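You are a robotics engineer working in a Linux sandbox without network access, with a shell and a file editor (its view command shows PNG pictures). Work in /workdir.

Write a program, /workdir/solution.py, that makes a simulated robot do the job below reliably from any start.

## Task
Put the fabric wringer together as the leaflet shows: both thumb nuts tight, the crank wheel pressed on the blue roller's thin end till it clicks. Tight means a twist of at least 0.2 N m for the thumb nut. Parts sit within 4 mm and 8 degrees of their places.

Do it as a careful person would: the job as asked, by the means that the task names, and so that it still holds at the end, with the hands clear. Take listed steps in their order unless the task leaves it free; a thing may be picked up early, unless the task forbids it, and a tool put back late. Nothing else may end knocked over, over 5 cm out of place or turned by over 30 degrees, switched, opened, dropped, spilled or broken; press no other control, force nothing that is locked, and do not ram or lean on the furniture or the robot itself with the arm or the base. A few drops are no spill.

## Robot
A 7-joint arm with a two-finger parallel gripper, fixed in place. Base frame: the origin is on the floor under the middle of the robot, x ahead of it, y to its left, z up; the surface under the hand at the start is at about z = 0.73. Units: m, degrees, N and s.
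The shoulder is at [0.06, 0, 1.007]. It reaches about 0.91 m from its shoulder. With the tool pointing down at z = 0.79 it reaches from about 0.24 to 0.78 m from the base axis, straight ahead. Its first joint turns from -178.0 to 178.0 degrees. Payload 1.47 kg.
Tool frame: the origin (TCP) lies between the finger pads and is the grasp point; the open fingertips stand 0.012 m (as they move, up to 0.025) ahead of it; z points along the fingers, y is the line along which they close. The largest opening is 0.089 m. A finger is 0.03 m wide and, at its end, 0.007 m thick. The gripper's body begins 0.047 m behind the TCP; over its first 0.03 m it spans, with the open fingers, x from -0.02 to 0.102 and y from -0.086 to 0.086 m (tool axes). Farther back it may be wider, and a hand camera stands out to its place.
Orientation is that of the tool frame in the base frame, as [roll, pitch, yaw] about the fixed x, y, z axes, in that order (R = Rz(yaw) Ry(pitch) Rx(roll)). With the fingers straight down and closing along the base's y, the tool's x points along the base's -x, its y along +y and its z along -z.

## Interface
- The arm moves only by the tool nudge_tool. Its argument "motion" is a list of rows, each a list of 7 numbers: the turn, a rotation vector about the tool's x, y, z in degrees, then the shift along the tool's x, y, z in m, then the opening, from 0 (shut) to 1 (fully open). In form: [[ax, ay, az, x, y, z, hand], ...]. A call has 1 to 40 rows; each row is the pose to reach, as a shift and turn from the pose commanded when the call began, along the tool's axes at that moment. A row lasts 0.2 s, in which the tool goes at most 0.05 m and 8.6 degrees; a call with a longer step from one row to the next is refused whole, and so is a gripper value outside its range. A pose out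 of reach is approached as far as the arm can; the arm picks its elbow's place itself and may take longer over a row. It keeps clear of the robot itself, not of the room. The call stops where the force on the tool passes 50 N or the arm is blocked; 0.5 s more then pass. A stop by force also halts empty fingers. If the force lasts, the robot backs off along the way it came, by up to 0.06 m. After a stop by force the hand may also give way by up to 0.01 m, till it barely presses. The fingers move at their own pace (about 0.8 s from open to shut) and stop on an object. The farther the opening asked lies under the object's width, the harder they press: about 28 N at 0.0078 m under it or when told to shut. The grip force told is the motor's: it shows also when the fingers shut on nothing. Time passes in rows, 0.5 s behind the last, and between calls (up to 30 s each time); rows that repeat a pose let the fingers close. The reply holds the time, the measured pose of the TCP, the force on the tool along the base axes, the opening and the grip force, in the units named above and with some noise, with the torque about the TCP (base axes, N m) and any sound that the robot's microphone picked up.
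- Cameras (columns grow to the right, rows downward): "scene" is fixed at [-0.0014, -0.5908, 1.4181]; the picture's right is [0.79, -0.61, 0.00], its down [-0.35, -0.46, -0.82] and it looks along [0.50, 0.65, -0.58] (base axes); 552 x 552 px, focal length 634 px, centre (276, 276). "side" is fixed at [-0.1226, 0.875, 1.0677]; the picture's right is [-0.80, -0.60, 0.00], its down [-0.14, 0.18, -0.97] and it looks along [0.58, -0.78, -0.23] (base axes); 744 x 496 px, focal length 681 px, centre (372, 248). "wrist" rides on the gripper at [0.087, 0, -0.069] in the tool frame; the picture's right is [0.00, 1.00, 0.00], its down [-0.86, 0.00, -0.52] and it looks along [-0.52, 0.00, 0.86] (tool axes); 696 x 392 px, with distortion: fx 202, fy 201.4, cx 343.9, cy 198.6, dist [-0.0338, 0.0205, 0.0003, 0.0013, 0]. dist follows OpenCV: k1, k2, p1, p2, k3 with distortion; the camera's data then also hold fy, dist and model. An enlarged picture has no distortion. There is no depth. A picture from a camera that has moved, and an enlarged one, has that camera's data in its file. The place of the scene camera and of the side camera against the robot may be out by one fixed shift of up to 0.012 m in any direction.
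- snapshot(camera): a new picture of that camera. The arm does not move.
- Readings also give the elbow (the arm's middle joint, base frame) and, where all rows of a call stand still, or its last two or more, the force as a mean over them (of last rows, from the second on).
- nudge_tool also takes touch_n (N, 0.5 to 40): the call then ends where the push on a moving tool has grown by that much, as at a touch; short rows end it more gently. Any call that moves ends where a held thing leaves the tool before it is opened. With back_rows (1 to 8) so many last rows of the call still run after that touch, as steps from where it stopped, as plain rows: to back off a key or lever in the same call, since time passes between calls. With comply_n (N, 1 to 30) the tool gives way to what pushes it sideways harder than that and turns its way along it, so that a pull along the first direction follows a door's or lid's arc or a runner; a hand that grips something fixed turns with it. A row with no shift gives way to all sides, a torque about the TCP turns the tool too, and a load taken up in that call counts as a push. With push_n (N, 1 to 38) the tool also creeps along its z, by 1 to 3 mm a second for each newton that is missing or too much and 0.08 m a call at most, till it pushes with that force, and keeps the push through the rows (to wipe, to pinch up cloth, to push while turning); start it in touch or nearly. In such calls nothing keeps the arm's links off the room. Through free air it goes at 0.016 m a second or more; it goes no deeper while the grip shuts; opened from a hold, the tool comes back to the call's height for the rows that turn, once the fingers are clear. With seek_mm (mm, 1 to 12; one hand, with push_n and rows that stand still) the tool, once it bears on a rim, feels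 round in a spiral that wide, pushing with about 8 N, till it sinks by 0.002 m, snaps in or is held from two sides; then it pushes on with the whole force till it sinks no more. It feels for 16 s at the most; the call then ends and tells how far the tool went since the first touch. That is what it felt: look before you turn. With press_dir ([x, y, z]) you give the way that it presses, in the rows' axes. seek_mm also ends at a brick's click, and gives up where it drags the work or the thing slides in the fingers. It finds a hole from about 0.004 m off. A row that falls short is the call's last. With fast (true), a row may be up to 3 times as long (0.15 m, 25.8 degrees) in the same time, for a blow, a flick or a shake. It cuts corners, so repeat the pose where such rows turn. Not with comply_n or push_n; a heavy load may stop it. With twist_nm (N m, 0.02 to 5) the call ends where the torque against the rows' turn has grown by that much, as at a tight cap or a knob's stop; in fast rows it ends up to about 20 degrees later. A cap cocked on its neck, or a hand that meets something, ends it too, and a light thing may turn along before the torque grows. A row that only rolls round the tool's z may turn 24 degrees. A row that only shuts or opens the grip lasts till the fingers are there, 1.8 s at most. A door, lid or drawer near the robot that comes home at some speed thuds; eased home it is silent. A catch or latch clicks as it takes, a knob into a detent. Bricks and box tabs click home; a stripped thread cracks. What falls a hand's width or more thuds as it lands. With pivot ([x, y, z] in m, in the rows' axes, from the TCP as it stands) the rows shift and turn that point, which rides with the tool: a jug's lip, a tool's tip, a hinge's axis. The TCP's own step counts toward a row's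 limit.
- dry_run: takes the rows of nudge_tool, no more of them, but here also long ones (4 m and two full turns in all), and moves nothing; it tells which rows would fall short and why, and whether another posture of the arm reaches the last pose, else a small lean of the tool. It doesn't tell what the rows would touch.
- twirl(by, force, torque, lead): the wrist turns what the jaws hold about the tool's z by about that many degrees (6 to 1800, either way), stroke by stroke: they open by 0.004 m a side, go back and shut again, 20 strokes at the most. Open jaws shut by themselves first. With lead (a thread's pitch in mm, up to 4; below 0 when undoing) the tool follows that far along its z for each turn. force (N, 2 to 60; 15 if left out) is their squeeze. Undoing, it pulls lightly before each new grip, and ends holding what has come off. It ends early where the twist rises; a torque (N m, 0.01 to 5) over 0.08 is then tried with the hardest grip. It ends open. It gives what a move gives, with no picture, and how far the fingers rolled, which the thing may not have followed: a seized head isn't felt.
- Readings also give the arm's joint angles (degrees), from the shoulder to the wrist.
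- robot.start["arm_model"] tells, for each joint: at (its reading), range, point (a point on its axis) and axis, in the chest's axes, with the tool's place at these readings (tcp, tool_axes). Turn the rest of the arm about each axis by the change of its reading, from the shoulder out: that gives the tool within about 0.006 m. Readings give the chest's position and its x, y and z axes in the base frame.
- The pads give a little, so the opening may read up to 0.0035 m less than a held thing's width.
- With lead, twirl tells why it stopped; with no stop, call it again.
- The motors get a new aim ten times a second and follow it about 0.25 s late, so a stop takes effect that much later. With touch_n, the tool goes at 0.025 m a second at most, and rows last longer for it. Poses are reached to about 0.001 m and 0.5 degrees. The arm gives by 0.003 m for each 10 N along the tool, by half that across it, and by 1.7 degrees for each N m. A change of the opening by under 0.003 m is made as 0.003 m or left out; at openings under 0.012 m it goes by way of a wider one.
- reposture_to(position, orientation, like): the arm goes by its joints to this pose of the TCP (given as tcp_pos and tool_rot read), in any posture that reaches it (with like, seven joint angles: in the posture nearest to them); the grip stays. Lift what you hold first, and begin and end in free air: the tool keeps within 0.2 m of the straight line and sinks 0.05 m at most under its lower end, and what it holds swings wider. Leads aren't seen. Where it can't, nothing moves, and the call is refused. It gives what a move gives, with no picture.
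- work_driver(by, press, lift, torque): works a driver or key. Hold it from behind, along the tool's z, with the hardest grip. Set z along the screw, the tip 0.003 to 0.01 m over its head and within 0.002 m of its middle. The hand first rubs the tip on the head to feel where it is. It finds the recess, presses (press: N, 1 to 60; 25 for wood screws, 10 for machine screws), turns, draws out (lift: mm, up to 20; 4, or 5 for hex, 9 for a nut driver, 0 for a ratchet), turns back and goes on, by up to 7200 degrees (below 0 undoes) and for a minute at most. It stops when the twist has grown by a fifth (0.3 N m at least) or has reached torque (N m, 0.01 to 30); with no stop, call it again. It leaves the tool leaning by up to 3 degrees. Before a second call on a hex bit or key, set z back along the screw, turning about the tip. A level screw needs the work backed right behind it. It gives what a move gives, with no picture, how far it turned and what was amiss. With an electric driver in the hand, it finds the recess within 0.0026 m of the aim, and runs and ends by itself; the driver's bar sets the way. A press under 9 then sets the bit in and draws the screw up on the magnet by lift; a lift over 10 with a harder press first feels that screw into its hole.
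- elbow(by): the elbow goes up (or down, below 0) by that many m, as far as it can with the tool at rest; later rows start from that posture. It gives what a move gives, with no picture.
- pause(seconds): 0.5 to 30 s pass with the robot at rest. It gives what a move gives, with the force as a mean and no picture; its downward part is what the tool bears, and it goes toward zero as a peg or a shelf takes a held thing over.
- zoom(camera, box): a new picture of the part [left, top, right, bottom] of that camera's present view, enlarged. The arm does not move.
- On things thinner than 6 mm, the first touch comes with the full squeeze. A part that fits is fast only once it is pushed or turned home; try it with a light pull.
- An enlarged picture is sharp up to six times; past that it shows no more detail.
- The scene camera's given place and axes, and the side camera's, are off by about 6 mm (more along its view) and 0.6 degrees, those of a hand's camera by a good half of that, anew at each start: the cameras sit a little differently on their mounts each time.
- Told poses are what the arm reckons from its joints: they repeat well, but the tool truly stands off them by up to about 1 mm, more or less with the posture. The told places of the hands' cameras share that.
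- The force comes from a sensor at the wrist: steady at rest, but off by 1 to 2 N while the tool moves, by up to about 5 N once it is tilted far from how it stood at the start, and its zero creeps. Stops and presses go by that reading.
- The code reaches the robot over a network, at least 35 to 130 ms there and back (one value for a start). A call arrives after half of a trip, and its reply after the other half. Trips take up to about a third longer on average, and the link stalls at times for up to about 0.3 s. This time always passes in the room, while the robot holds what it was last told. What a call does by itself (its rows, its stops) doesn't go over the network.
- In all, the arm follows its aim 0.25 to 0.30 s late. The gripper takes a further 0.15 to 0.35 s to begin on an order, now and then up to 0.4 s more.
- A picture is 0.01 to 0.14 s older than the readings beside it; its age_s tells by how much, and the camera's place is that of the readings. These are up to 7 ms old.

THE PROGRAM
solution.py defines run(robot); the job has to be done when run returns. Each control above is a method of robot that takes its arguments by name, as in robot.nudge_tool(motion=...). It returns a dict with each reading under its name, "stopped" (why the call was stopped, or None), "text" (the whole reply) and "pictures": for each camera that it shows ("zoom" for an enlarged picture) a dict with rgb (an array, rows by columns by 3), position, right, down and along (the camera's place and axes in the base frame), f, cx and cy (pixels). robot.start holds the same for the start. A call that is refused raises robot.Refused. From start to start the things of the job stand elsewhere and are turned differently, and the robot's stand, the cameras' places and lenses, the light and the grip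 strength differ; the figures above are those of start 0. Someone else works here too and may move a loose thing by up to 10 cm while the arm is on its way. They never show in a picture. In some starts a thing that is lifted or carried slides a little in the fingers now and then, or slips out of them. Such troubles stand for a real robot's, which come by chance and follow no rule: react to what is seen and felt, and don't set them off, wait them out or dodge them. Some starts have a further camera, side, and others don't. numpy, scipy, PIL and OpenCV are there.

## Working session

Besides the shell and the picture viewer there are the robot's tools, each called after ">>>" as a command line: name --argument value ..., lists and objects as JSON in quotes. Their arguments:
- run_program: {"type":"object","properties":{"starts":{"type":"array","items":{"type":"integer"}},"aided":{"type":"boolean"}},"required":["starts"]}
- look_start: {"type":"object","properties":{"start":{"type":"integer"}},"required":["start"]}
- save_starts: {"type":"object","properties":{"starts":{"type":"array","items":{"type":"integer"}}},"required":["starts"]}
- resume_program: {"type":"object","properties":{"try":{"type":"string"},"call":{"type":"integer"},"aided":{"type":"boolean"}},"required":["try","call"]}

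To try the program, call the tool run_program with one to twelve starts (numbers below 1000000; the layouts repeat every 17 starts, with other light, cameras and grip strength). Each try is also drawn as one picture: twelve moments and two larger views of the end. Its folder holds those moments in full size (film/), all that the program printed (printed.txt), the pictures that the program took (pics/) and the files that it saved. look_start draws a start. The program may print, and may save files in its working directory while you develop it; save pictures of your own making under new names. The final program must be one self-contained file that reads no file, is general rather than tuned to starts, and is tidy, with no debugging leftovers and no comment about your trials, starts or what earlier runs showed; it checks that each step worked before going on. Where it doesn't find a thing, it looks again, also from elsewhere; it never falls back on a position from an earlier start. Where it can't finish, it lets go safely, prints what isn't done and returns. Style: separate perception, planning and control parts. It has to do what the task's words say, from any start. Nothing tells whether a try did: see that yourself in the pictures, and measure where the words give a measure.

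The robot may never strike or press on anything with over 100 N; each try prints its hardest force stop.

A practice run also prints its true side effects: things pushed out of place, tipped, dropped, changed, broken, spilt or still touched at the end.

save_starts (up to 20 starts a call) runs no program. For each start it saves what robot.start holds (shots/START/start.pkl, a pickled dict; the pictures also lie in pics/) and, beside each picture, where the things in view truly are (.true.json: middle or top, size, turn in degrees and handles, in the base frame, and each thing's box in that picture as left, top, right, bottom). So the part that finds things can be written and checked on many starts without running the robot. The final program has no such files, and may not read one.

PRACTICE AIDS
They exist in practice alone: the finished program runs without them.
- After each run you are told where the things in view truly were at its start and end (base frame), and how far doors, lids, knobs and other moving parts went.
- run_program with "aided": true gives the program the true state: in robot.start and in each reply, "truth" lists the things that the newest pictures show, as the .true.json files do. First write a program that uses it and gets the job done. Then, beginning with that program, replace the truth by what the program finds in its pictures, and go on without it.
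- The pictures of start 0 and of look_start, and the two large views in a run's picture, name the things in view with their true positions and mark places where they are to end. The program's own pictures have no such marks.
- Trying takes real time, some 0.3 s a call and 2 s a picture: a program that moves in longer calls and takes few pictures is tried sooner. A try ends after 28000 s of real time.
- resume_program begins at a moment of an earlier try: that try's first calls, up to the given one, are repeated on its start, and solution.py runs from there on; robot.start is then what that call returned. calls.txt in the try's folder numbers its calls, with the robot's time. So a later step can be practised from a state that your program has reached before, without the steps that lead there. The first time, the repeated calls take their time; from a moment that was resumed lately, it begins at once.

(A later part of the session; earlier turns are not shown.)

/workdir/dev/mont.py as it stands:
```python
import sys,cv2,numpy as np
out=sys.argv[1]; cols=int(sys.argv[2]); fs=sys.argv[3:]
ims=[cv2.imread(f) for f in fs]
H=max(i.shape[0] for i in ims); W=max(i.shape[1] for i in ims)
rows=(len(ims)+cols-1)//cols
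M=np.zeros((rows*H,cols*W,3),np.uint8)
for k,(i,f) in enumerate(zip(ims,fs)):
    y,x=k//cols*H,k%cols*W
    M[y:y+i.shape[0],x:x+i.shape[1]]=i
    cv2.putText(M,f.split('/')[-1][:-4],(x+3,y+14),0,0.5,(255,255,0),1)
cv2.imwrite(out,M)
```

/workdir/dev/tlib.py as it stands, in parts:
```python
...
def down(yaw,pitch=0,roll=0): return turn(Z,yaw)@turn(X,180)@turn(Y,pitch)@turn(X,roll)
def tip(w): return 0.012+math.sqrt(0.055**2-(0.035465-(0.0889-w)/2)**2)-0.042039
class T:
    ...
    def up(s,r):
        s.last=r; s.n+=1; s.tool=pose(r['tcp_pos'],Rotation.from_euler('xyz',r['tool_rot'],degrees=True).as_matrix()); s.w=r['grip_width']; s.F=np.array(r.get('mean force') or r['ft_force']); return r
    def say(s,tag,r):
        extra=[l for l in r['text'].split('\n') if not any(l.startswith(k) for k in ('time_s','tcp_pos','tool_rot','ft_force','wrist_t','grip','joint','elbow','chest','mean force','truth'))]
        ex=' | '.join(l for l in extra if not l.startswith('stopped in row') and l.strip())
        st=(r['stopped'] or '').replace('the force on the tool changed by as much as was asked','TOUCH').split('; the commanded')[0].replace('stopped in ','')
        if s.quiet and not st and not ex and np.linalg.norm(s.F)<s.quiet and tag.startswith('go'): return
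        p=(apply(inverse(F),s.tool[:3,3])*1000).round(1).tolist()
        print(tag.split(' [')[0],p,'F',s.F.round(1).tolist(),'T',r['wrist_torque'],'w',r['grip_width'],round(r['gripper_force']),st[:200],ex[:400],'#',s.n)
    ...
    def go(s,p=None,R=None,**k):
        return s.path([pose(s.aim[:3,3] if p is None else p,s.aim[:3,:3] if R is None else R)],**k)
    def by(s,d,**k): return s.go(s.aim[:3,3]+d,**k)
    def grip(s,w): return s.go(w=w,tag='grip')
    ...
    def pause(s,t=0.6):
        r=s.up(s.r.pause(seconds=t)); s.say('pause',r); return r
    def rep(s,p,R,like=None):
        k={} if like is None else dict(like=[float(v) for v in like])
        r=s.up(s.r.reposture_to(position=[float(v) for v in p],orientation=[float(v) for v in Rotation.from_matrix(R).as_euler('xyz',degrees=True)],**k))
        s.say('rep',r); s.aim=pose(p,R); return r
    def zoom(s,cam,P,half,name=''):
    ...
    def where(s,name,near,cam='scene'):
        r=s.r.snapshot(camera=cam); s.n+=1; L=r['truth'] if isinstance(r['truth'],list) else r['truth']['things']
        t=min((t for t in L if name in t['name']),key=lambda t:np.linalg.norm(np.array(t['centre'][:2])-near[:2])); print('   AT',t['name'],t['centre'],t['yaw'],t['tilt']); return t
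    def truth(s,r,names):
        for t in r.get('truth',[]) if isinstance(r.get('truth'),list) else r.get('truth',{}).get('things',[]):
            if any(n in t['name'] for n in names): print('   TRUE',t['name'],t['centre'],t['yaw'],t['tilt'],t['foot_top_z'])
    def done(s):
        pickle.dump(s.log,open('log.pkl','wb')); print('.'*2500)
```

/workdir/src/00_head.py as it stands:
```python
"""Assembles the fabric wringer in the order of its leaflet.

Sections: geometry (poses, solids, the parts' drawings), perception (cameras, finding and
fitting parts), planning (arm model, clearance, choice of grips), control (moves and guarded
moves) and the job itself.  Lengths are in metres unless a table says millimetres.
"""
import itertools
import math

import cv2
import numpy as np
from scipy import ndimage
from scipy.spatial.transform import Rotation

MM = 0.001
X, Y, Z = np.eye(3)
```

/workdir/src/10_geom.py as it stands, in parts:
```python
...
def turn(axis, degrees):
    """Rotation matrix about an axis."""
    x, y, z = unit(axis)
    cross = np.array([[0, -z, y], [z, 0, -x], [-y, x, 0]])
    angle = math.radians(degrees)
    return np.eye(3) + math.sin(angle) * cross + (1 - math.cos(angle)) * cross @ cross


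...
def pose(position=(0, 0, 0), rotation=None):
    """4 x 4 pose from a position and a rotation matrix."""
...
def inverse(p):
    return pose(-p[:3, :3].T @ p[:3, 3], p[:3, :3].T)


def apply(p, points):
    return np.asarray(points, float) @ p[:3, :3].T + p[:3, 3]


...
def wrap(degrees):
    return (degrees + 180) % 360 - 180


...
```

```bash
cd /workdir; cut -c1-250 runs/008_start0/printed.txt; python3 dev/mont.py dev/m.png 4 runs/008_start0/z*.png; tail -3 runs/008_start0/calls.txt
```

```text
   AT brass bearing [0.402, 0.242, 0.748] -12.0 0
grip [-139.9, -96.2, 35.2] F [-0.2, 0.0, 0.1] T [0.0, 0.01, -0.01] w 0.0211 28   # 7
go [-139.8, -97.2, 240.6] F [0.0, 0.2, -0.1] T [-0.03, 0.01, 0.0] w 0.0 20 row 7: the held thing left the tool heard: thud # 8
pause [-140.0, -97.1, 240.2] F [-0.2, 0.1, 0.1] T [-0.01, -0.04, 0.0] w 0.0 21   # 9
   AT brass bearing [0.4, 0.243, 0.748] -17.0 0
   AT brass bearing [0.4, 0.243, 0.748] -17.0 0
grip [-141.2, -99.4, 34.7] F [-0.3, 0.1, 0.2] T [-0.01, -0.05, 0.0] w 0.0211 28   # 16
pause [-140.8, -99.0, 241.0] F [-0.2, 0.0, -0.6] T [-0.01, -0.01, -0.01] w 0.0211 28   # 18
grip [-104.9, -0.5, 114.6] F [-0.2, -0.1, -0.1] T [0.0, -0.03, 0.0] w 0.0323 0   # 22
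   TRUE wringer frame [0.498, 0.102, 0.819] -90.0 0 [0.739, 0.899]
   TRUE drip pan [0.499, 0.102, 0.762] -90.0 5 [0.752, 0.773]
   TRUE brass bearing [0.499, 0.207, 0.775] -88.0 0 [0.766, 0.784]
   TRUE brass bearing [0.498, -0.002, 0.775] -90.0 0 [0.766, 0.784]
grip [-285.3, -10.0, 36.8] F [-0.2, 0.2, 0.2] T [0.0, -0.01, 0.06] w 0.0356 28   # 29
go [-284.6, -9.8, 239.8] F [-0.1, -0.1, -4.4] T [-0.06, -0.02, 0.0] w 0.0356 28   # 30
pause [-284.6, -9.4, 240.2] F [-0.2, 0.1, -3.7] T [-0.08, -0.05, -0.01] w 0.0356 28   # 31
go [20.6, -0.1, 240.2] F [-0.4, -0.1, -3.4] T [-0.06, -0.05, -0.01] w 0.0356 28   # 33
go [20.2, 0.3, 160.4] F [-0.1, 0.1, -3.5] T [-0.08, -0.03, -0.01] w 0.0356 28   # 34
go [20.1, 0.2, 64.1] F [-0.3, 0.1, -3.8] T [-0.09, -0.05, -0.01] w 0.0356 28 row 21: TOUCH  # 35
pause [20.0, 0.3, 64.1] F [-0.6, 0.0, -3.0] T [-0.18, -0.04, -0.05] w 0.0356 28   # 36
grip [20.0, 0.3, 64.2] F [-0.5, 0.1, -0.7] T [-0.02, -0.06, 0.0] w 0.05 0   # 37
   TRUE wringer frame [0.498, 0.102, 0.819] -90.0 0 [0.739, 0.899]
   TRUE blue drive roller [0.499, 0.092, 0.791] 180.0 90 [0.77, 0.811]
grip [-284.7, 61.7, 38.2] F [-0.4, -0.1, 1.0] T [-0.03, 0.01, 0.12] w 0.0356 28   # 44
go [-284.8, 61.4, 241.5] F [-0.2, 0.1, -3.5] T [-0.08, -0.02, -0.01] w 0.0356 28   # 45
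pause [-284.8, 61.5, 241.3] F [-0.3, 0.1, -3.5] T [-0.08, -0.06, -0.01] w 0.0356 28   # 46
go [19.7, -0.9, 240.3] F [-0.1, 0.0, -3.4] T [-0.07, -0.02, -0.01] w 0.0356 28   # 48
go [20.9, -0.4, 160.0] F [-0.3, 0.1, -3.6] T [-0.09, -0.04, -0.01] w 0.0356 28   # 49
go [20.5, 0.5, 101.3] F [-0.4, 0.0, -2.6] T [-0.17, -0.02, -0.02] w 0.0356 28 row 14: TOUCH  # 50
pause [20.5, 0.4, 101.3] F [-0.3, 0.1, -3.0] T [-0.13, -0.04, -0.01] w 0.0356 28   # 51
grip [20.5, 0.5, 101.5] F [-0.3, 0.2, -0.9] T [-0.04, -0.06, -0.01] w 0.05 0   # 52
   TRUE wringer frame [0.498, 0.102, 0.819] -90.0 0 [0.739, 0.899]
   TRUE white roller [0.499, 0.102, 0.827] 180.0 90 [0.806, 0.847]
go [-14.4, -106.8, 36.3] F [-0.2, 0.3, 0.1] T [-0.05, -0.03, 0.0] w 0.0351 0 row 4: TOUCH  # 58
grip [-14.3, -107.1, 36.2] F [-0.1, 0.4, 0.2] T [-0.06, -0.04, -0.01] w 0.0211 28   # 59
pause [-13.6, -105.4, 241.3] F [-0.2, 0.4, -0.2] T [-0.03, -0.02, -0.01] w 0.0211 28   # 61
go [-104.2, 0.3, 168.9] F [-0.2, 0.2, 0.5] T [-0.04, 0.0, -0.01] w 0.0211 28 row 3: TOUCH  # 66
go [-104.2, -0.3, 168.2] F [-1.0, 0.1, 0.9] T [-0.07, -0.01, -0.01] w 0.0211 28 row 3: TOUCH  # 68
go [-106.4, 0.9, 168.9] F [-0.8, 0.3, 0.9] T [-0.06, -0.06, 0.0] w 0.0211 28 row 3: TOUCH  # 70
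go [-104.6, 0.2, 168.3] F [-0.7, 0.2, 0.8] T [-0.04, -0.01, -0.01] w 0.0211 28 row 3: TOUCH  # 72
go [-105.4, -0.8, 130.8] F [-0.4, -0.2, 1.0] T [-0.03, -0.02, 0.0] w 0.0211 28 row 11: TOUCH  # 74
pause [-105.5, -0.8, 130.8] F [-0.2, -0.1, 0.4] T [-0.03, -0.02, -0.01] w 0.0211 27   # 75
grip [-105.5, -0.8, 130.8] F [-0.2, 0.1, 0.2] T [-0.02, -0.02, 0.0] w 0.03 0   # 76
   TRUE wringer frame [0.498, 0.102, 0.819] -90.0 0 [0.739, 0.899]
   TRUE pressure block [0.28, 0.197, 0.752] 60.0 0 [0.739, 0.766]
   TRUE pressure block [0.499, 0.208, 0.847] -90.0 0 [0.834, 0.861]
grip [-95.5, -218.9, 33.2] F [-0.2, 0.4, 0.0] T [-0.05, -0.05, 0.0] w 0.0211 28   # 83
pause [-94.6, -218.0, 241.2] F [-0.2, 0.2, 0.0] T [-0.05, -0.03, -0.01] w 0.0211 27   # 85
go [105.0, 0.1, 164.7] F [-0.7, 0.3, 0.3] T [-0.06, -0.04, 0.0] w 0.0211 28 row 4: TOUCH  # 90
go [105.3, -1.0, 127.8] F [-0.1, 0.5, 0.9] T [-0.04, -0.03, 0.0] w 0.0211 28 row 11: TOUCH  # 92
pause [105.3, -0.9, 127.8] F [-0.1, 0.3, 0.4] T [-0.03, -0.03, -0.01] w 0.0211 28   # 93
grip [106.1, -1.5, 127.9] F [-0.1, 0.4, 0.0] T [-0.06, -0.03, 0.0] w 0.03 0   # 94
   TRUE wringer frame [0.498, 0.102, 0.819] -90.0 0 [0.739, 0.899]
   TRUE pressure block [0.498, -0.003, 0.847] 90.0 0 [0.834, 0.861]
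   TRUE pressure block [0.499, 0.208, 0.847] -90.0 0 [0.834, 0.861]
grip [-7.1, -206.1, 40.4] F [-0.2, 0.2, 0.1] T [-0.04, -0.04, -0.01] w 0.0136 28   # 101
pause [-7.5, -205.7, 241.8] F [-0.2, 0.4, -0.2] T [-0.05, -0.04, -0.01] w 0.0136 28   # 103
go [-104.9, -1.5, 156.6] F [0.0, 2.2, 0.8] T [-0.02, -0.06, 0.0] w 0.0136 27 row 6: TOUCH  # 108
pause [-104.8, -1.5, 156.7] F [-0.2, 2.4, 0.9] T [-0.01, -0.06, 0.01] w 0.0136 28   # 109
grip [-103.9, -1.4, 156.1] F [-0.2, 1.2, 0.5] T [-0.08, -0.04, -0.01] w 0.0239 0   # 110
   TRUE wringer frame [0.498, 0.102, 0.819] -90.0 0 [0.739, 0.899]
   TRUE red spring [0.498, 0.207, 0.862] -164.0 0 [0.852, 0.872]
   TRUE red spring [0.482, -0.05, 0.749] -165.0 0 [0.739, 0.759]
go [154.1, -5.3, 72.4] F [9.3, -0.8, 15.9] T [0.14, -0.3, -0.12] w 0.0312 6   # 115
go [153.9, -16.6, 49.0] F [-0.7, -0.8, 0.6] T [-0.02, -0.06, -0.03] w 0.0384 0 row 4: TOUCH  # 116
grip [152.8, -15.9, 48.9] F [0.1, -0.4, 0.1] T [-0.05, -0.03, -0.01] w 0.0 21   # 117
pause [150.5, -15.7, 241.2] F [-0.2, 0.3, -0.1] T [-0.04, -0.04, -0.01] w 0.0 21   # 119
go [102.5, 0.5, 183.7] F [-0.4, 0.0, 0.1] T [-0.01, -0.07, -0.01] w 0.0092 2 row 2: the force on the tool passed its limit at 50 N (the readings are from after the stop) stops so far: 1, the hardest at 50 N # 121
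go [105.1, 0.0, 183.2] F [-2.3, 1.4, 4.4] T [-0.04, -0.04, 0.01] w 0.0 0  stops so far: 1, the hardest at 50 N # 123
go [105.0, -0.1, 183.0] F [-1.1, 0.4, 0.4] T [-0.05, -0.03, -0.01] w 0.0 0 row 2: TOUCH stops so far: 1, the hardest at 50 N # 124
go [105.5, -0.3, 181.8] F [-1.9, 0.9, 0.3] T [-0.1, -0.11, 0.0] w 0.0 0  stops so far: 1, the hardest at 50 N # 125
go [106.2, -0.6, 165.0] F [-0.5, 0.4, 0.0] T [-0.06, -0.07, -0.01] w 0.0 0 row 5: TOUCH stops so far: 1, the hardest at 50 N # 126
go [104.5, 0.0, 179.0] F [-2.1, 0.2, -1.2] T [-0.06, -0.01, -0.01] w 0.0 0  stops so far: 1, the hardest at 50 N # 127
go [104.8, -0.1, 179.1] F [-1.8, 0.1, 0.8] T [-0.04, -0.04, -0.01] w 0.0 0 row 2: TOUCH stops so far: 1, the hardest at 50 N # 128
go [104.7, 0.0, 178.9] F [-4.4, 0.1, 1.6] T [-0.07, -0.01, -0.01] w 0.0 0  stops so far: 1, the hardest at 50 N # 129
go [104.7, 0.0, 176.5] F [-4.0, 0.1, 1.3] T [-0.05, 0.05, -0.01] w 0.0 0 row 3: TOUCH stops so far: 1, the hardest at 50 N # 130
go [105.3, 0.0, 179.9] F [-2.6, 0.7, -1.0] T [-0.05, 0.01, -0.01] w 0.0 0  stops so far: 1, the hardest at 50 N # 131
go [105.2, -0.1, 180.5] F [-1.9, 0.4, 0.2] T [-0.05, -0.05, -0.01] w 0.0 0 row 2: TOUCH stops so far: 1, the hardest at 50 N # 132
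go [105.2, 0.0, 180.0] F [-7.1, 0.9, 3.4] T [-0.05, 0.03, 0.0] w 0.0 0  stops so far: 1, the hardest at 50 N # 133
go [105.5, -0.1, 178.6] F [-3.2, 1.0, 1.0] T [-0.06, 0.02, 0.0] w 0.0 0 row 2: TOUCH stops so far: 1, the hardest at 50 N # 134
go [105.1, 0.0, 179.0] F [-2.4, -0.5, -0.8] T [-0.07, 0.03, -0.02] w 0.0 0  stops so far: 1, the hardest at 50 N # 135
go [104.4, 0.0, 179.3] F [-3.9, 0.9, 0.9] T [-0.05, -0.01, 0.0] w 0.0 11 row 2: TOUCH stops so far: 1, the hardest at 50 N # 136
go [105.7, -0.1, 179.9] F [-2.8, -0.3, 0.9] T [-0.09, 0.02, -0.02] w 0.0 8  stops so far: 1, the hardest at 50 N # 137
go [105.5, -0.3, 178.9] F [-0.5, 0.6, 0.2] T [-0.08, -0.02, -0.01] w 0.0 0 row 2: TOUCH stops so far: 1, the hardest at 50 N # 138
go [104.5, 0.1, 179.6] F [-3.4, -0.9, 0.0] T [-0.12, 0.03, -0.03] w 0.0 3  stops so far: 1, the hardest at 50 N # 139
go [104.3, 0.1, 178.4] F [-3.5, 1.0, 1.6] T [-0.05, 0.05, 0.0] w 0.0 11 row 2: TOUCH stops so far: 1, the hardest at 50 N # 140
pause [104.3, 0.1, 178.2] F [-4.2, 0.3, 0.9] T [-0.06, 0.03, -0.02] w 0.0 22  stops so far: 1, the hardest at 50 N # 141
grip [104.3, 0.1, 178.3] F [-0.4, 0.4, 0.0] T [-0.07, -0.02, -0.01] w 0.0239 0  stops so far: 1, the hardest at 50 N # 142
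go [104.4, 0.1, 258.0] F [-0.6, 0.3, -0.4] T [-0.04, -0.08, -0.02] w 0.0239 0  stops so far: 1, the hardest at 50 N # 143
   TRUE wringer frame [0.499, 0.102, 0.819] -90.0 0 [0.739, 0.899]
   TRUE red spring [0.499, 0.207, 0.862] -164.0 1 [0.852, 0.872]
   TRUE red spring [0.482, -0.05, 0.749] -165.0 0 [0.739, 0.759]
go [104.4, 0.7, 240.9] F [-0.2, 0.5, 0.2] T [-0.08, -0.03, -0.01] w 0.0239 0  stops so far: 1, the hardest at 50 N # 145
go [-305.4, -107.6, 241.3] F [-0.3, 0.3, 0.6] T [-0.05, -0.04, -0.01] w 0.0704 0  stops so far: 1, the hardest at 50 N # 146
go [-304.9, -106.5, 44.3] F [0.0, 0.3, -0.1] T [-0.05, 0.0, -0.01] w 0.0704 0  stops so far: 1, the hardest at 50 N # 147
go [-305.3, -106.1, 23.8] F [-0.1, 0.4, 0.2] T [-0.05, -0.02, -0.01] w 0.0704 0  stops so far: 1, the hardest at 50 N # 148
grip [-305.3, -106.4, 24.0] F [-0.2, 0.3, 0.4] T [0.01, -0.03, -0.03] w 0.056 27  stops so far: 1, the hardest at 50 N # 149
go [-304.6, -108.1, 241.4] F [0.1, 0.3, -1.4] T [-0.06, 0.01, -0.02] w 0.056 27  stops so far: 1, the hardest at 50 N # 150
pause [-304.8, -107.9, 241.2] F [-0.1, 0.3, -1.2] T [-0.03, -0.01, -0.02] w 0.056 27  stops so far: 1, the hardest at 50 N # 151
go [0.7, 0.9, 240.3] F [-0.1, 0.3, -1.3] T [-0.05, 0.0, -0.01] w 0.056 28  stops so far: 1, the hardest at 50 N # 152
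go [0.7, 1.0, 190.3] F [-0.1, 0.4, -1.3] T [-0.06, -0.01, -0.01] w 0.056 28  stops so far: 1, the hardest at 50 N # 153
go [0.4, 1.5, 188.2] F [-0.3, 0.4, -1.2] T [-0.07, -0.05, -0.02] w 0.056 27  stops so far: 1, the hardest at 50 N # 155
go [0.4, 1.5, 183.1] F [-0.5, 0.3, -0.2] T [0.04, 0.01, -0.03] w 0.056 28 row 3: TOUCH stops so far: 1, the hardest at 50 N # 156
go [0.9, -0.4, 188.0] F [-0.2, 0.3, -1.2] T [-0.05, -0.02, -0.02] w 0.056 27  stops so far: 1, the hardest at 50 N # 157
go [0.4, 0.5, 157.6] F [-0.4, 0.5, -0.2] T [-0.14, 0.0, 0.02] w 0.056 27 row 8: TOUCH stops so far: 1, the hardest at 50 N # 158
pause [0.5, 0.5, 157.6] F [-0.4, 0.4, -0.0] T [-0.07, 0.0, -0.01] w 0.056 27  stops so far: 1, the hardest at 50 N # 159
grip [0.4, 0.5, 157.7] F [-0.0, 0.4, -0.2] T [-0.05, 0.01, -0.01] w 0.0704 0  stops so far: 1, the hardest at 50 N # 160
go [0.9, -0.6, 238.0] F [0.0, 0.2, -0.1] T [-0.03, 0.01, -0.01] w 0.0704 0  stops so far: 1, the hardest at 50 N # 161
   TRUE wringer frame [0.499, 0.102, 0.819] -90.0 0 [0.739, 0.899]
   TRUE top bar [0.499, 0.101, 0.879] -90.0 0 [0.873, 0.885]
..........................................................................................................................................................................................................................................................
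245 325.6 s nudge_tool
246 326.7 s nudge_tool
247 326.8 s zoom
```

View /workdir/dev/m.png

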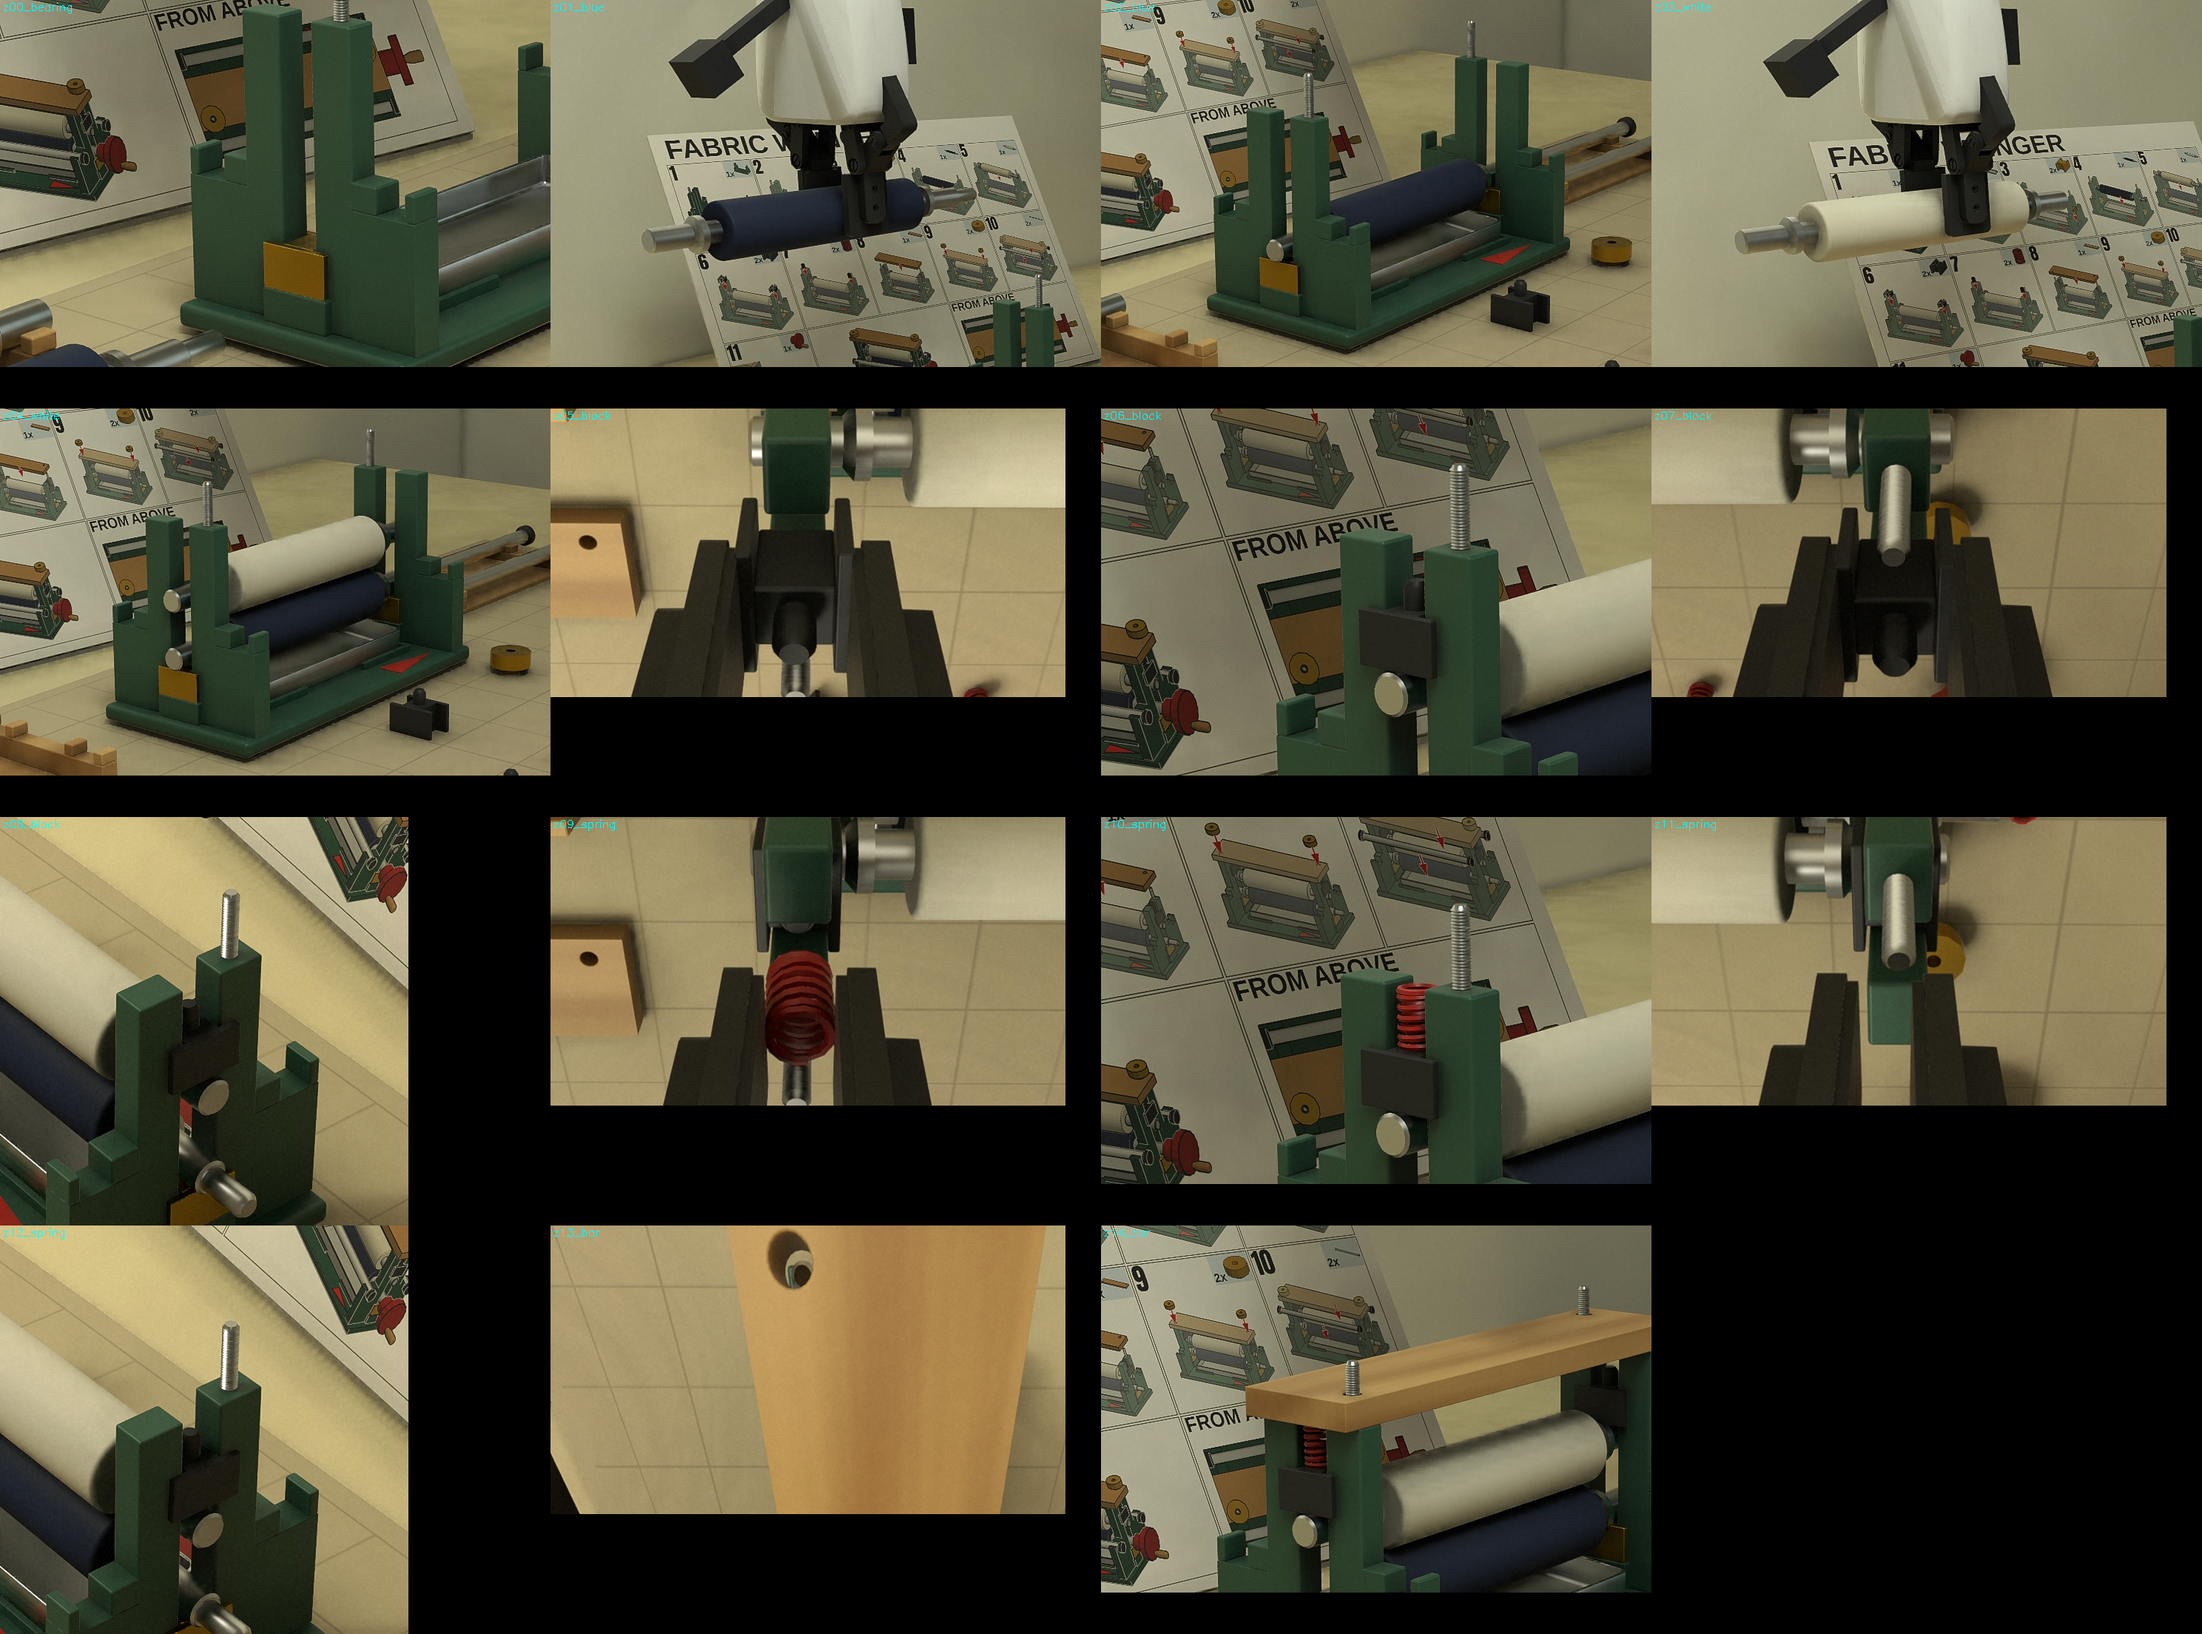

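```bash
cd /workdir; sed -i "s/if not l.startswith('stopped in row') and l.strip()/if not l.startswith(('stopped in row','stops so far')) and l.strip()/" dev/tlib.py
cat > dev/t3.py <<'EOF'
START=0
def run(robot):
    x=T(robot)
    try: job(x)
    finally: x.done()
F=pose([0.4987,0.102,0.739],turn(Z,-90))
def fp(a,b,c): return apply(F,np.array([a,b,c])*MM)
def pick(x,P,R,w,z,wo=0.014):
    x.go([*x.aim[:2,3],0.98]); x.go([*P[:2],0.98],R,w=w+wo); x.go([*P[:2],z+0.02]); x.go([*P[:2],z],touch_n=4,step=0.005); x.grip(0); r=x.go([*P[:2],0.98],step=0.03); x.pause()
    return x.w>0.005
def job(x):
    pick(x,np.array([0.343,-0.172]),down(0),0.028,0.739+0.003+0.025)
    x.go(fp(105,17.5,240)); x.go(fp(105,17.5,195)); x.zoom('wrist',fp(105,17.5,165),0.025,'nut')
    x.go(fp(105,17.5,170),touch_n=4,step=0.003); x.pause(); x.zoom('wrist',fp(105,17.5,165),0.025,'nut'); x.zoom('side',fp(105,17.5,160),0.03,'nut')
    r=x.go(hold=2,push_n=8,seek_mm=3); x.truth(x.zoom('side',fp(105,17.5,160),0.03,'nut'),['nut'])
    for k in range(5):
        r=x.up(x.r.twirl(by=1080,lead=1,torque=0.3)); x.say('twirl',r); print(r['text'][-600:],r['joint angles']); x.aim=x.tool.copy()
        x.truth(x.zoom('side',fp(105,17.5,160),0.03,'nut'),['nut','frame'])
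        if 'twist' in r['text'] and k>0: break
EOF
cat src/00_head.py src/10_geom.py dev/tlib.py dev/t3.py > solution.py
```

```text
(no output)
```

>>> resume_program --try "008_start0" --call 246 --aided true

```text
start 0: the program ran to its end; ended at 507 s after 22 calls; force stops 0; side effects: none; picture: runs/009_start0/film.png
truly, at the start (base frame, m): wringer frame middle [0.499, 0.102, 0.819], turned -90.0 degrees; drip pan middle [0.438, -0.228, 0.747], turned -90.0 degrees; blue drive roller middle [0.489, 0.397, 0.764], turned 180.0 degrees; white roller middle [0.561, 0.407, 0.764], turned 180.0 degrees; top bar middle [0.389, 0.407, 0.745], turned -90.0 degrees; brass bearing middle [0.404, 0.214, 0.748], turned -45.0 degrees; pressure block middle [0.28, 0.197, 0.752], turned 60.0 degrees; red spring middle [0.292, 0.11, 0.749], turned -168.0 degrees; guide rod middle [0.523, -0.198, 0.757], turned 0.0 degrees; brass bearing middle [0.298, 0.074, 0.748], turned -68.0 degrees; pressure block middle [0.393, 0.116, 0.752], turned -91.0 degrees; red spring middle [0.482, -0.05, 0.749], turned -165.0 degrees; guide rod middle [0.571, -0.198, 0.757], turned 0.0 degrees; thumb nut middle [0.408, -0.019, 0.746], turned -84.0 degrees; thumb nut middle [0.343, -0.172, 0.746], turned -90.0 degrees; crank wheel middle [0.295, -0.039, 0.767], turned -177.0 degrees
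truly, at the end (base frame, m): wringer frame middle [0.498, 0.102, 0.819], turned -90.0 degrees; drip pan middle [0.499, 0.101, 0.762], turned -90.0 degrees; blue drive roller middle [0.489, 0.397, 0.764], turned 180.0 degrees; white roller middle [0.561, 0.407, 0.764], turned 180.0 degrees; top bar middle [0.499, 0.101, 0.879], turned -90.0 degrees; brass bearing middle [0.451, 0.254, 0.75], turned -172.0 degrees; pressure block middle [0.28, 0.197, 0.752], turned 60.0 degrees; red spring middle [0.293, 0.111, 0.749], turned -163.0 degrees; guide rod middle [0.523, -0.198, 0.757], turned 0.0 degrees; brass bearing middle [0.498, -0.003, 0.775], turned -90.0 degrees; pressure block middle [0.393, 0.116, 0.752], turned -91.0 degrees; red spring middle [0.482, -0.05, 0.749], turned -165.0 degrees; guide rod middle [0.571, -0.198, 0.757], turned 0.0 degrees; thumb nut middle [0.408, -0.019, 0.746], turned -84.0 degrees; thumb nut middle [0.516, -0.003, 0.892], turned -111.0 degrees; crank wheel middle [0.295, -0.039, 0.767], turned -177.0 degrees
........................................................................................................................................................................................................................................................................................................................................................................................................................................................................................................................................................................................................................................................................................................................................................................................................................................................................................................................................................................................................................................................................................................................................................................................................................................................................................................................................................................................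...........................................................................................................................................................................................................................................................................................................................................................................................................................................................................................................................................................................................................................................................................................................................................................................................................................................................................................................................................................................................................................................................................................................................................................................................................
```

```bash
cd /workdir; r=$(ls -d runs/* | tail -1); grep -av '^\(elbow\|chest\|joint\|grip_w\|gripper_f\|wrist_t\|ft_f\|time_s\|\.\.\.\)' $r/printed.txt | cut -c1-500; python3 dev/mont.py dev/m.png 4 $r/z*.png; tail -1 $r/calls.txt
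```

```text
grip [273.7, -154.8, 27.0] F [-0.0, 0.5, 0.1] T [-0.07, -0.01, -0.01] w 0.028 28   # 6
pause [273.6, -155.5, 239.9] F [-0.1, 0.2, -0.6] T [-0.04, -0.01, -0.01] w 0.028 28   # 8
go [104.8, 18.1, 178.4] F [0.0, 0.5, 0.4] T [-0.06, -0.03, 0.01] w 0.028 28 row 8: TOUCH  # 12
pause [104.8, 18.1, 178.4] F [0.1, 0.5, 0.1] T [-0.03, -0.03, 0.0] w 0.028 28   # 13
go [104.8, 17.7, 177.3] F [0.4, 0.7, 7.0] T [-0.08, -0.01, -0.01] w 0.028 28 row 3: it sank and bears again, or is held from two sides the tool went since the first touch: [-0.0003, 0.0, -0.001] # 16
   TRUE thumb nut [0.408, -0.019, 0.746] -84.0 0 [0.739, 0.754]
   TRUE thumb nut [0.516, -0.003, 0.898] -92.0 0 [0.891, 0.906]
twirl [104.9, 16.6, 173.7] F [-0.2, 0.5, 0.2] T [-0.07, -0.01, -0.01] w 0.0416 0  fingers rolled: 1050.0 | strokes: 7 # 18
tcp_pos: [0.5153, -0.0029, 0.9127]
tool_rot: [-179.1, 0.1, -152.1]
mean force: [-0.21, 0.52, 0.19]
fingers rolled: 1050.0
strokes: 7 [-2.7, 0.6, 2.6, 125.8, -0.9, 53.2, 152.6]
   TRUE wringer frame [0.498, 0.102, 0.819] -90.0 0 [0.739, 0.899]
   TRUE thumb nut [0.408, -0.019, 0.746] -84.0 0 [0.739, 0.754]
   TRUE thumb nut [0.516, -0.003, 0.895] -61.0 0 [0.888, 0.903]
twirl [104.9, 16.9, 171.2] F [-0.2, 0.4, 0.2] T [-0.07, -0.04, 0.0] w 0.0416 0  fingers rolled: 900.0 | strokes: 6 # 20
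tcp_pos: [0.5156, -0.0029, 0.9102]
tool_rot: [-179.8, -0.4, -152.2]
mean force: [-0.23, 0.4, 0.22]
fingers rolled: 900.0
strokes: 6 [0.1, 1.3, -0.3, 125.2, -0.5, 53.8, 152.3]
   TRUE wringer frame [0.498, 0.102, 0.819] -90.0 0 [0.739, 0.899]
   TRUE thumb nut [0.408, -0.019, 0.746] -84.0 0 [0.739, 0.754]
   TRUE thumb nut [0.516, -0.003, 0.893] 122.0 0 [0.885, 0.9]
twirl [104.8, 17.3, 170.7] F [-0.1, 0.4, 0.2] T [-0.07, 0.0, -0.01] w 0.042 0 the twist at the wrist rose to the torque asked for fingers rolled: 248.0 | strokes: 4 | stopped: the twist at the wrist rose to the torque asked for # 22
tcp_pos: [0.516, -0.0028, 0.9097]
tool_rot: [179.5, -0.1, 1.6]
mean force: [-0.07, 0.42, 0.21]
fingers rolled: 248.0
strokes: 4
stopped: the twist at the wrist rose to the torque asked for [-0.6, 1.1, 0.5, 125.6, -0.6, 53.2, -1.4]
   TRUE wringer frame [0.498, 0.102, 0.819] -90.0 0 [0.739, 0.899]
   TRUE thumb nut [0.408, -0.019, 0.746] -84.0 0 [0.739, 0.754]
   TRUE thumb nut [0.516, -0.003, 0.892] -111.0 0 [0.885, 0.9]
268 507.4 s zoom
```

View /workdir/dev/m.png

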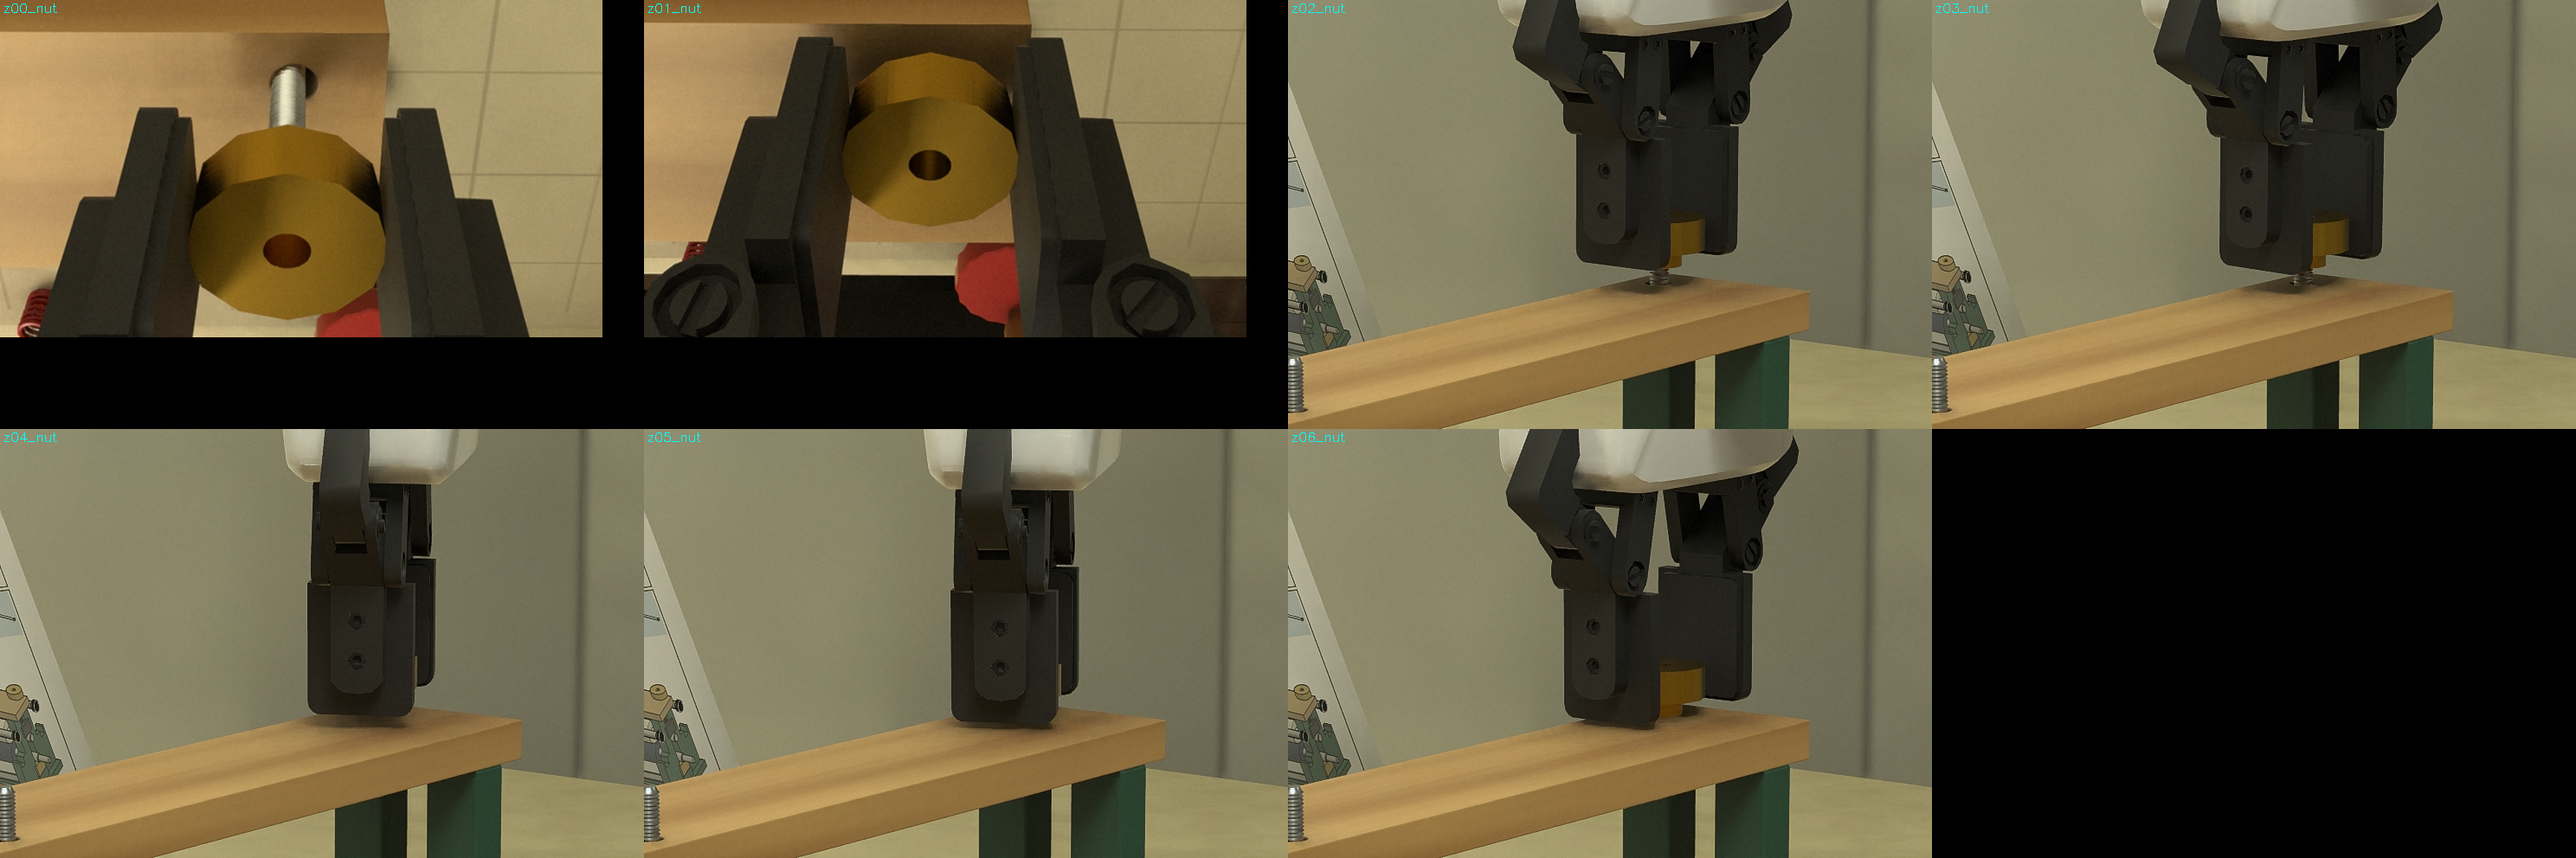

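```bash
cd /workdir; cat > dev/t4.py <<'EOF'
START=0
def run(robot):
    x=T(robot); x.quiet=6
    try: job(x)
    finally: x.done()
F=pose([0.4987,0.102,0.739],turn(Z,-90))
def fp(a,b,c): return apply(F,np.array([a,b,c])*MM)
def pick(x,P,R,w,z,wo=0.014):
    x.go([*x.aim[:2,3],0.98]); x.go([*P[:2],0.98],R,w=w+wo); x.go([*P[:2],z+0.02]); x.go([*P[:2],z],touch_n=4,step=0.005); x.grip(0); r=x.go([*P[:2],0.98],step=0.03); x.pause()
    return x.w>0.005
def insert(x,a,b,z0,z1,zok):
    for k,d in enumerate([(0,0),(0,-1),(1,0),(-1,0),(0,1),(1,1),(-1,-1),(1,-1),(-1,1)]):
        x.go(fp(a+.8*d[0],b+.8*d[1],z0)); x.go(fp(a+.8*d[0],b+.8*d[1],z1),touch_n=5,step=0.005)
        if x.tool[2,3]<0.739+zok*MM: return True
def job(x):
    x.go([0.40,0.0,1.05])
    x.rep([0.40,0.0,1.05],down(90),like=[0,-10,0,110,0,80,-90])
    for P,e in (((0.404,0.214),-1),((0.298,0.074),1)):
        P=np.array(P)
        while True:
            t=x.where('bearing',P); P=np.array(t['centre'][:2])
            if pick(x,P,down(wrap(2*(t['yaw']+90))/2),0.021,0.739+0.003+0.025,0.008): break
        x.go(fp(e*105,0,240),down(0)); insert(x,e*105,0,170,116,120); x.grip(0.032); x.by([0,0,0.12])
    for name,P,z in (('blue',(0.489,0.407-0.02),52.5),('white',(0.561,0.407-0.02),88.5)):
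        assert pick(x,np.array(P),down(90),0.036,0.764+0.012,0.012)
        x.go(fp(20,0,240)); insert(x,20,0,160,z+5,z+20); x.grip(0.05); x.by([0,0,0.18])
    assert pick(x,np.array([0.389,0.407]),down(90),0.056,0.739+0.002+tip(0.056))
    x.go(fp(0,0,240)); insert(x,0,0,188,150,165); x.grip(0.07); x.by([0,0,0.08])
    x.quiet=4
    for px,s,tilt in ((0.571,1,15),(0.523,-1,40)):
        assert pick(x,np.array([px,-0.198]),down(90),0.012,0.757+0.018,0.012)
        R=turn(Y,s*tilt)@down(90); back=-R[:,2]*0.018
        x.go(fp(0,s*45.4,200)+back,R); x.go(fp(0,s*45.4,135)+back); x.go(fp(0,s*45.4,66)+back,touch_n=3,step=0.004); x.pause()
        print('rod at',apply(inverse(F),x.tool[:3,3]-back)*1000)
        x.truth(x.zoom('side',fp(0,s*45,110),0.1,'rod'),['rod']); x.zoom('scene',fp(0,s*45,110),0.1,'rod')
        x.by(back*0.15); x.grip(0.017); x.by(back*3); x.by([0,0,0.1])
        x.truth(x.zoom('scene',fp(0,s*45,110),0.13,'rod'),['rod','frame','bar'])
    # wheel: the tool leans towards -y, the camera below
    W=np.array([0.295,-0.039,0.739+0.025]); R=turn(X,45)@down(-90); back=-R[:,2]
    x.go([*x.aim[:2,3],1.0],down(0)); x.go([0.33,-0.1,0.95],down(-90)); x.go(W+back*0.1,R,w=0.075); x.go(W+back*0.01,touch_n=4,step=0.005); x.grip(0); x.by([0,0,0.12]); x.pause()
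    x.truth(x.zoom('wrist',x.tool[:3,3],0.05,'wheel'),['wheel'])
    x.go([0.4,-0.15,0.95],down(-90)); x.go([0.45,-0.15,0.95],down(0)); x.go([0.5,-0.15,0.95],down(90))
    R=turn(X,45)@down(90); back=-R[:,2]
    x.go(fp(180,0,120)+back*0.01,R); x.go(fp(175,0,52.3)+back*0.01); x.pause()
    x.truth(x.zoom('wrist',fp(140,0,52),0.04,'wheel'),['wheel','frame','blue']); x.zoom('scene',fp(140,0,52),0.05,'wheel')
    x.go(fp(140,0,52.3)+back*0.01,touch_n=4,step=0.003); x.pause()
    x.truth(x.zoom('wrist',fp(140,0,52),0.04,'wheel'),['wheel','frame','blue'])
    d=[float(v) for v in x.aim[:3,:3].T@Y]
    x.go(hold=2,push_n=10,seek_mm=3,press_dir=d); x.pause()
    x.truth(x.zoom('wrist',fp(140,0,52),0.04,'wheel'),['wheel','frame','blue'])
    for n in (15,20,25,32):
        r=x.go(hold=8,push_n=n,press_dir=d)
        x.truth(x.zoom('wrist',fp(140,0,52),0.04,'wheel'),['wheel','frame','blue'])
        if 'click' in r['text']: break
    x.grip(0.07); x.by(back*0.06); x.truth(x.zoom('scene',fp(100,0,52),0.08,'wheel'),['wheel','frame','blue','rod'])
EOF
cat src/00_head.py src/10_geom.py dev/tlib.py dev/t4.py > solution.py
```

```text
(no output)
```

>>> run_program --starts '[0]' --aided true

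```text
start 0: the program ran to its end; ended at 219 s after 133 calls; force stops 0; side effects: none; picture: runs/010_start0/film.png
truly, at the start (base frame, m): wringer frame middle [0.499, 0.102, 0.819], turned -90.0 degrees; drip pan middle [0.438, -0.228, 0.747], turned -90.0 degrees; blue drive roller middle [0.489, 0.397, 0.764], turned 180.0 degrees; white roller middle [0.561, 0.407, 0.764], turned 180.0 degrees; top bar middle [0.389, 0.407, 0.745], turned -90.0 degrees; brass bearing middle [0.404, 0.214, 0.748], turned -45.0 degrees; pressure block middle [0.28, 0.197, 0.752], turned 60.0 degrees; red spring middle [0.292, 0.11, 0.749], turned -168.0 degrees; guide rod middle [0.523, -0.198, 0.757], turned 0.0 degrees; brass bearing middle [0.298, 0.074, 0.748], turned -68.0 degrees; pressure block middle [0.393, 0.116, 0.752], turned -91.0 degrees; red spring middle [0.482, -0.05, 0.749], turned -165.0 degrees; guide rod middle [0.571, -0.198, 0.757], turned 0.0 degrees; thumb nut middle [0.408, -0.019, 0.746], turned -84.0 degrees; thumb nut middle [0.343, -0.172, 0.746], turned -90.0 degrees; crank wheel middle [0.295, -0.039, 0.767], turned -177.0 degrees
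truly, at the end (base frame, m): wringer frame middle [0.499, 0.102, 0.819], turned -90.0 degrees; drip pan middle [0.438, -0.228, 0.747], turned -90.0 degrees; blue drive roller middle [0.499, 0.092, 0.791], turned 180.0 degrees; white roller middle [0.497, 0.102, 0.827], turned 180.0 degrees; top bar middle [0.497, 0.102, 0.879], turned -90.0 degrees; brass bearing middle [0.498, 0.207, 0.775], turned -90.0 degrees; pressure block middle [0.28, 0.197, 0.752], turned 60.0 degrees; red spring middle [0.292, 0.11, 0.749], turned -168.0 degrees; guide rod middle [0.453, 0.103, 0.809], turned 0.0 degrees; brass bearing middle [0.498, -0.003, 0.775], turned -90.0 degrees; pressure block middle [0.393, 0.116, 0.752], turned -91.0 degrees; red spring middle [0.482, -0.05, 0.749], turned -165.0 degrees; guide rod middle [0.545, 0.102, 0.809], turned -180.0 degrees; thumb nut middle [0.408, -0.019, 0.746], turned -84.0 degrees; thumb nut middle [0.343, -0.172, 0.746], turned -90.0 degrees; crank wheel middle [0.668, -0.06, 0.758], turned 145.0 degrees
..........................................................................................................................................................................................................................................................................................................................................................................................................................................................................................................................................................................................................................................................................................................................................................................................................................................................................................................................................................................................................................................................................................................................................................................................................................................................................................................................................................................................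.........................................................................................................................................................................................................................................................................................................................................................................................................................................................................................................................................................................................................................................................................................................................................................................................................................................................................................................................................................................................................................................................................................................................................................................................................
```

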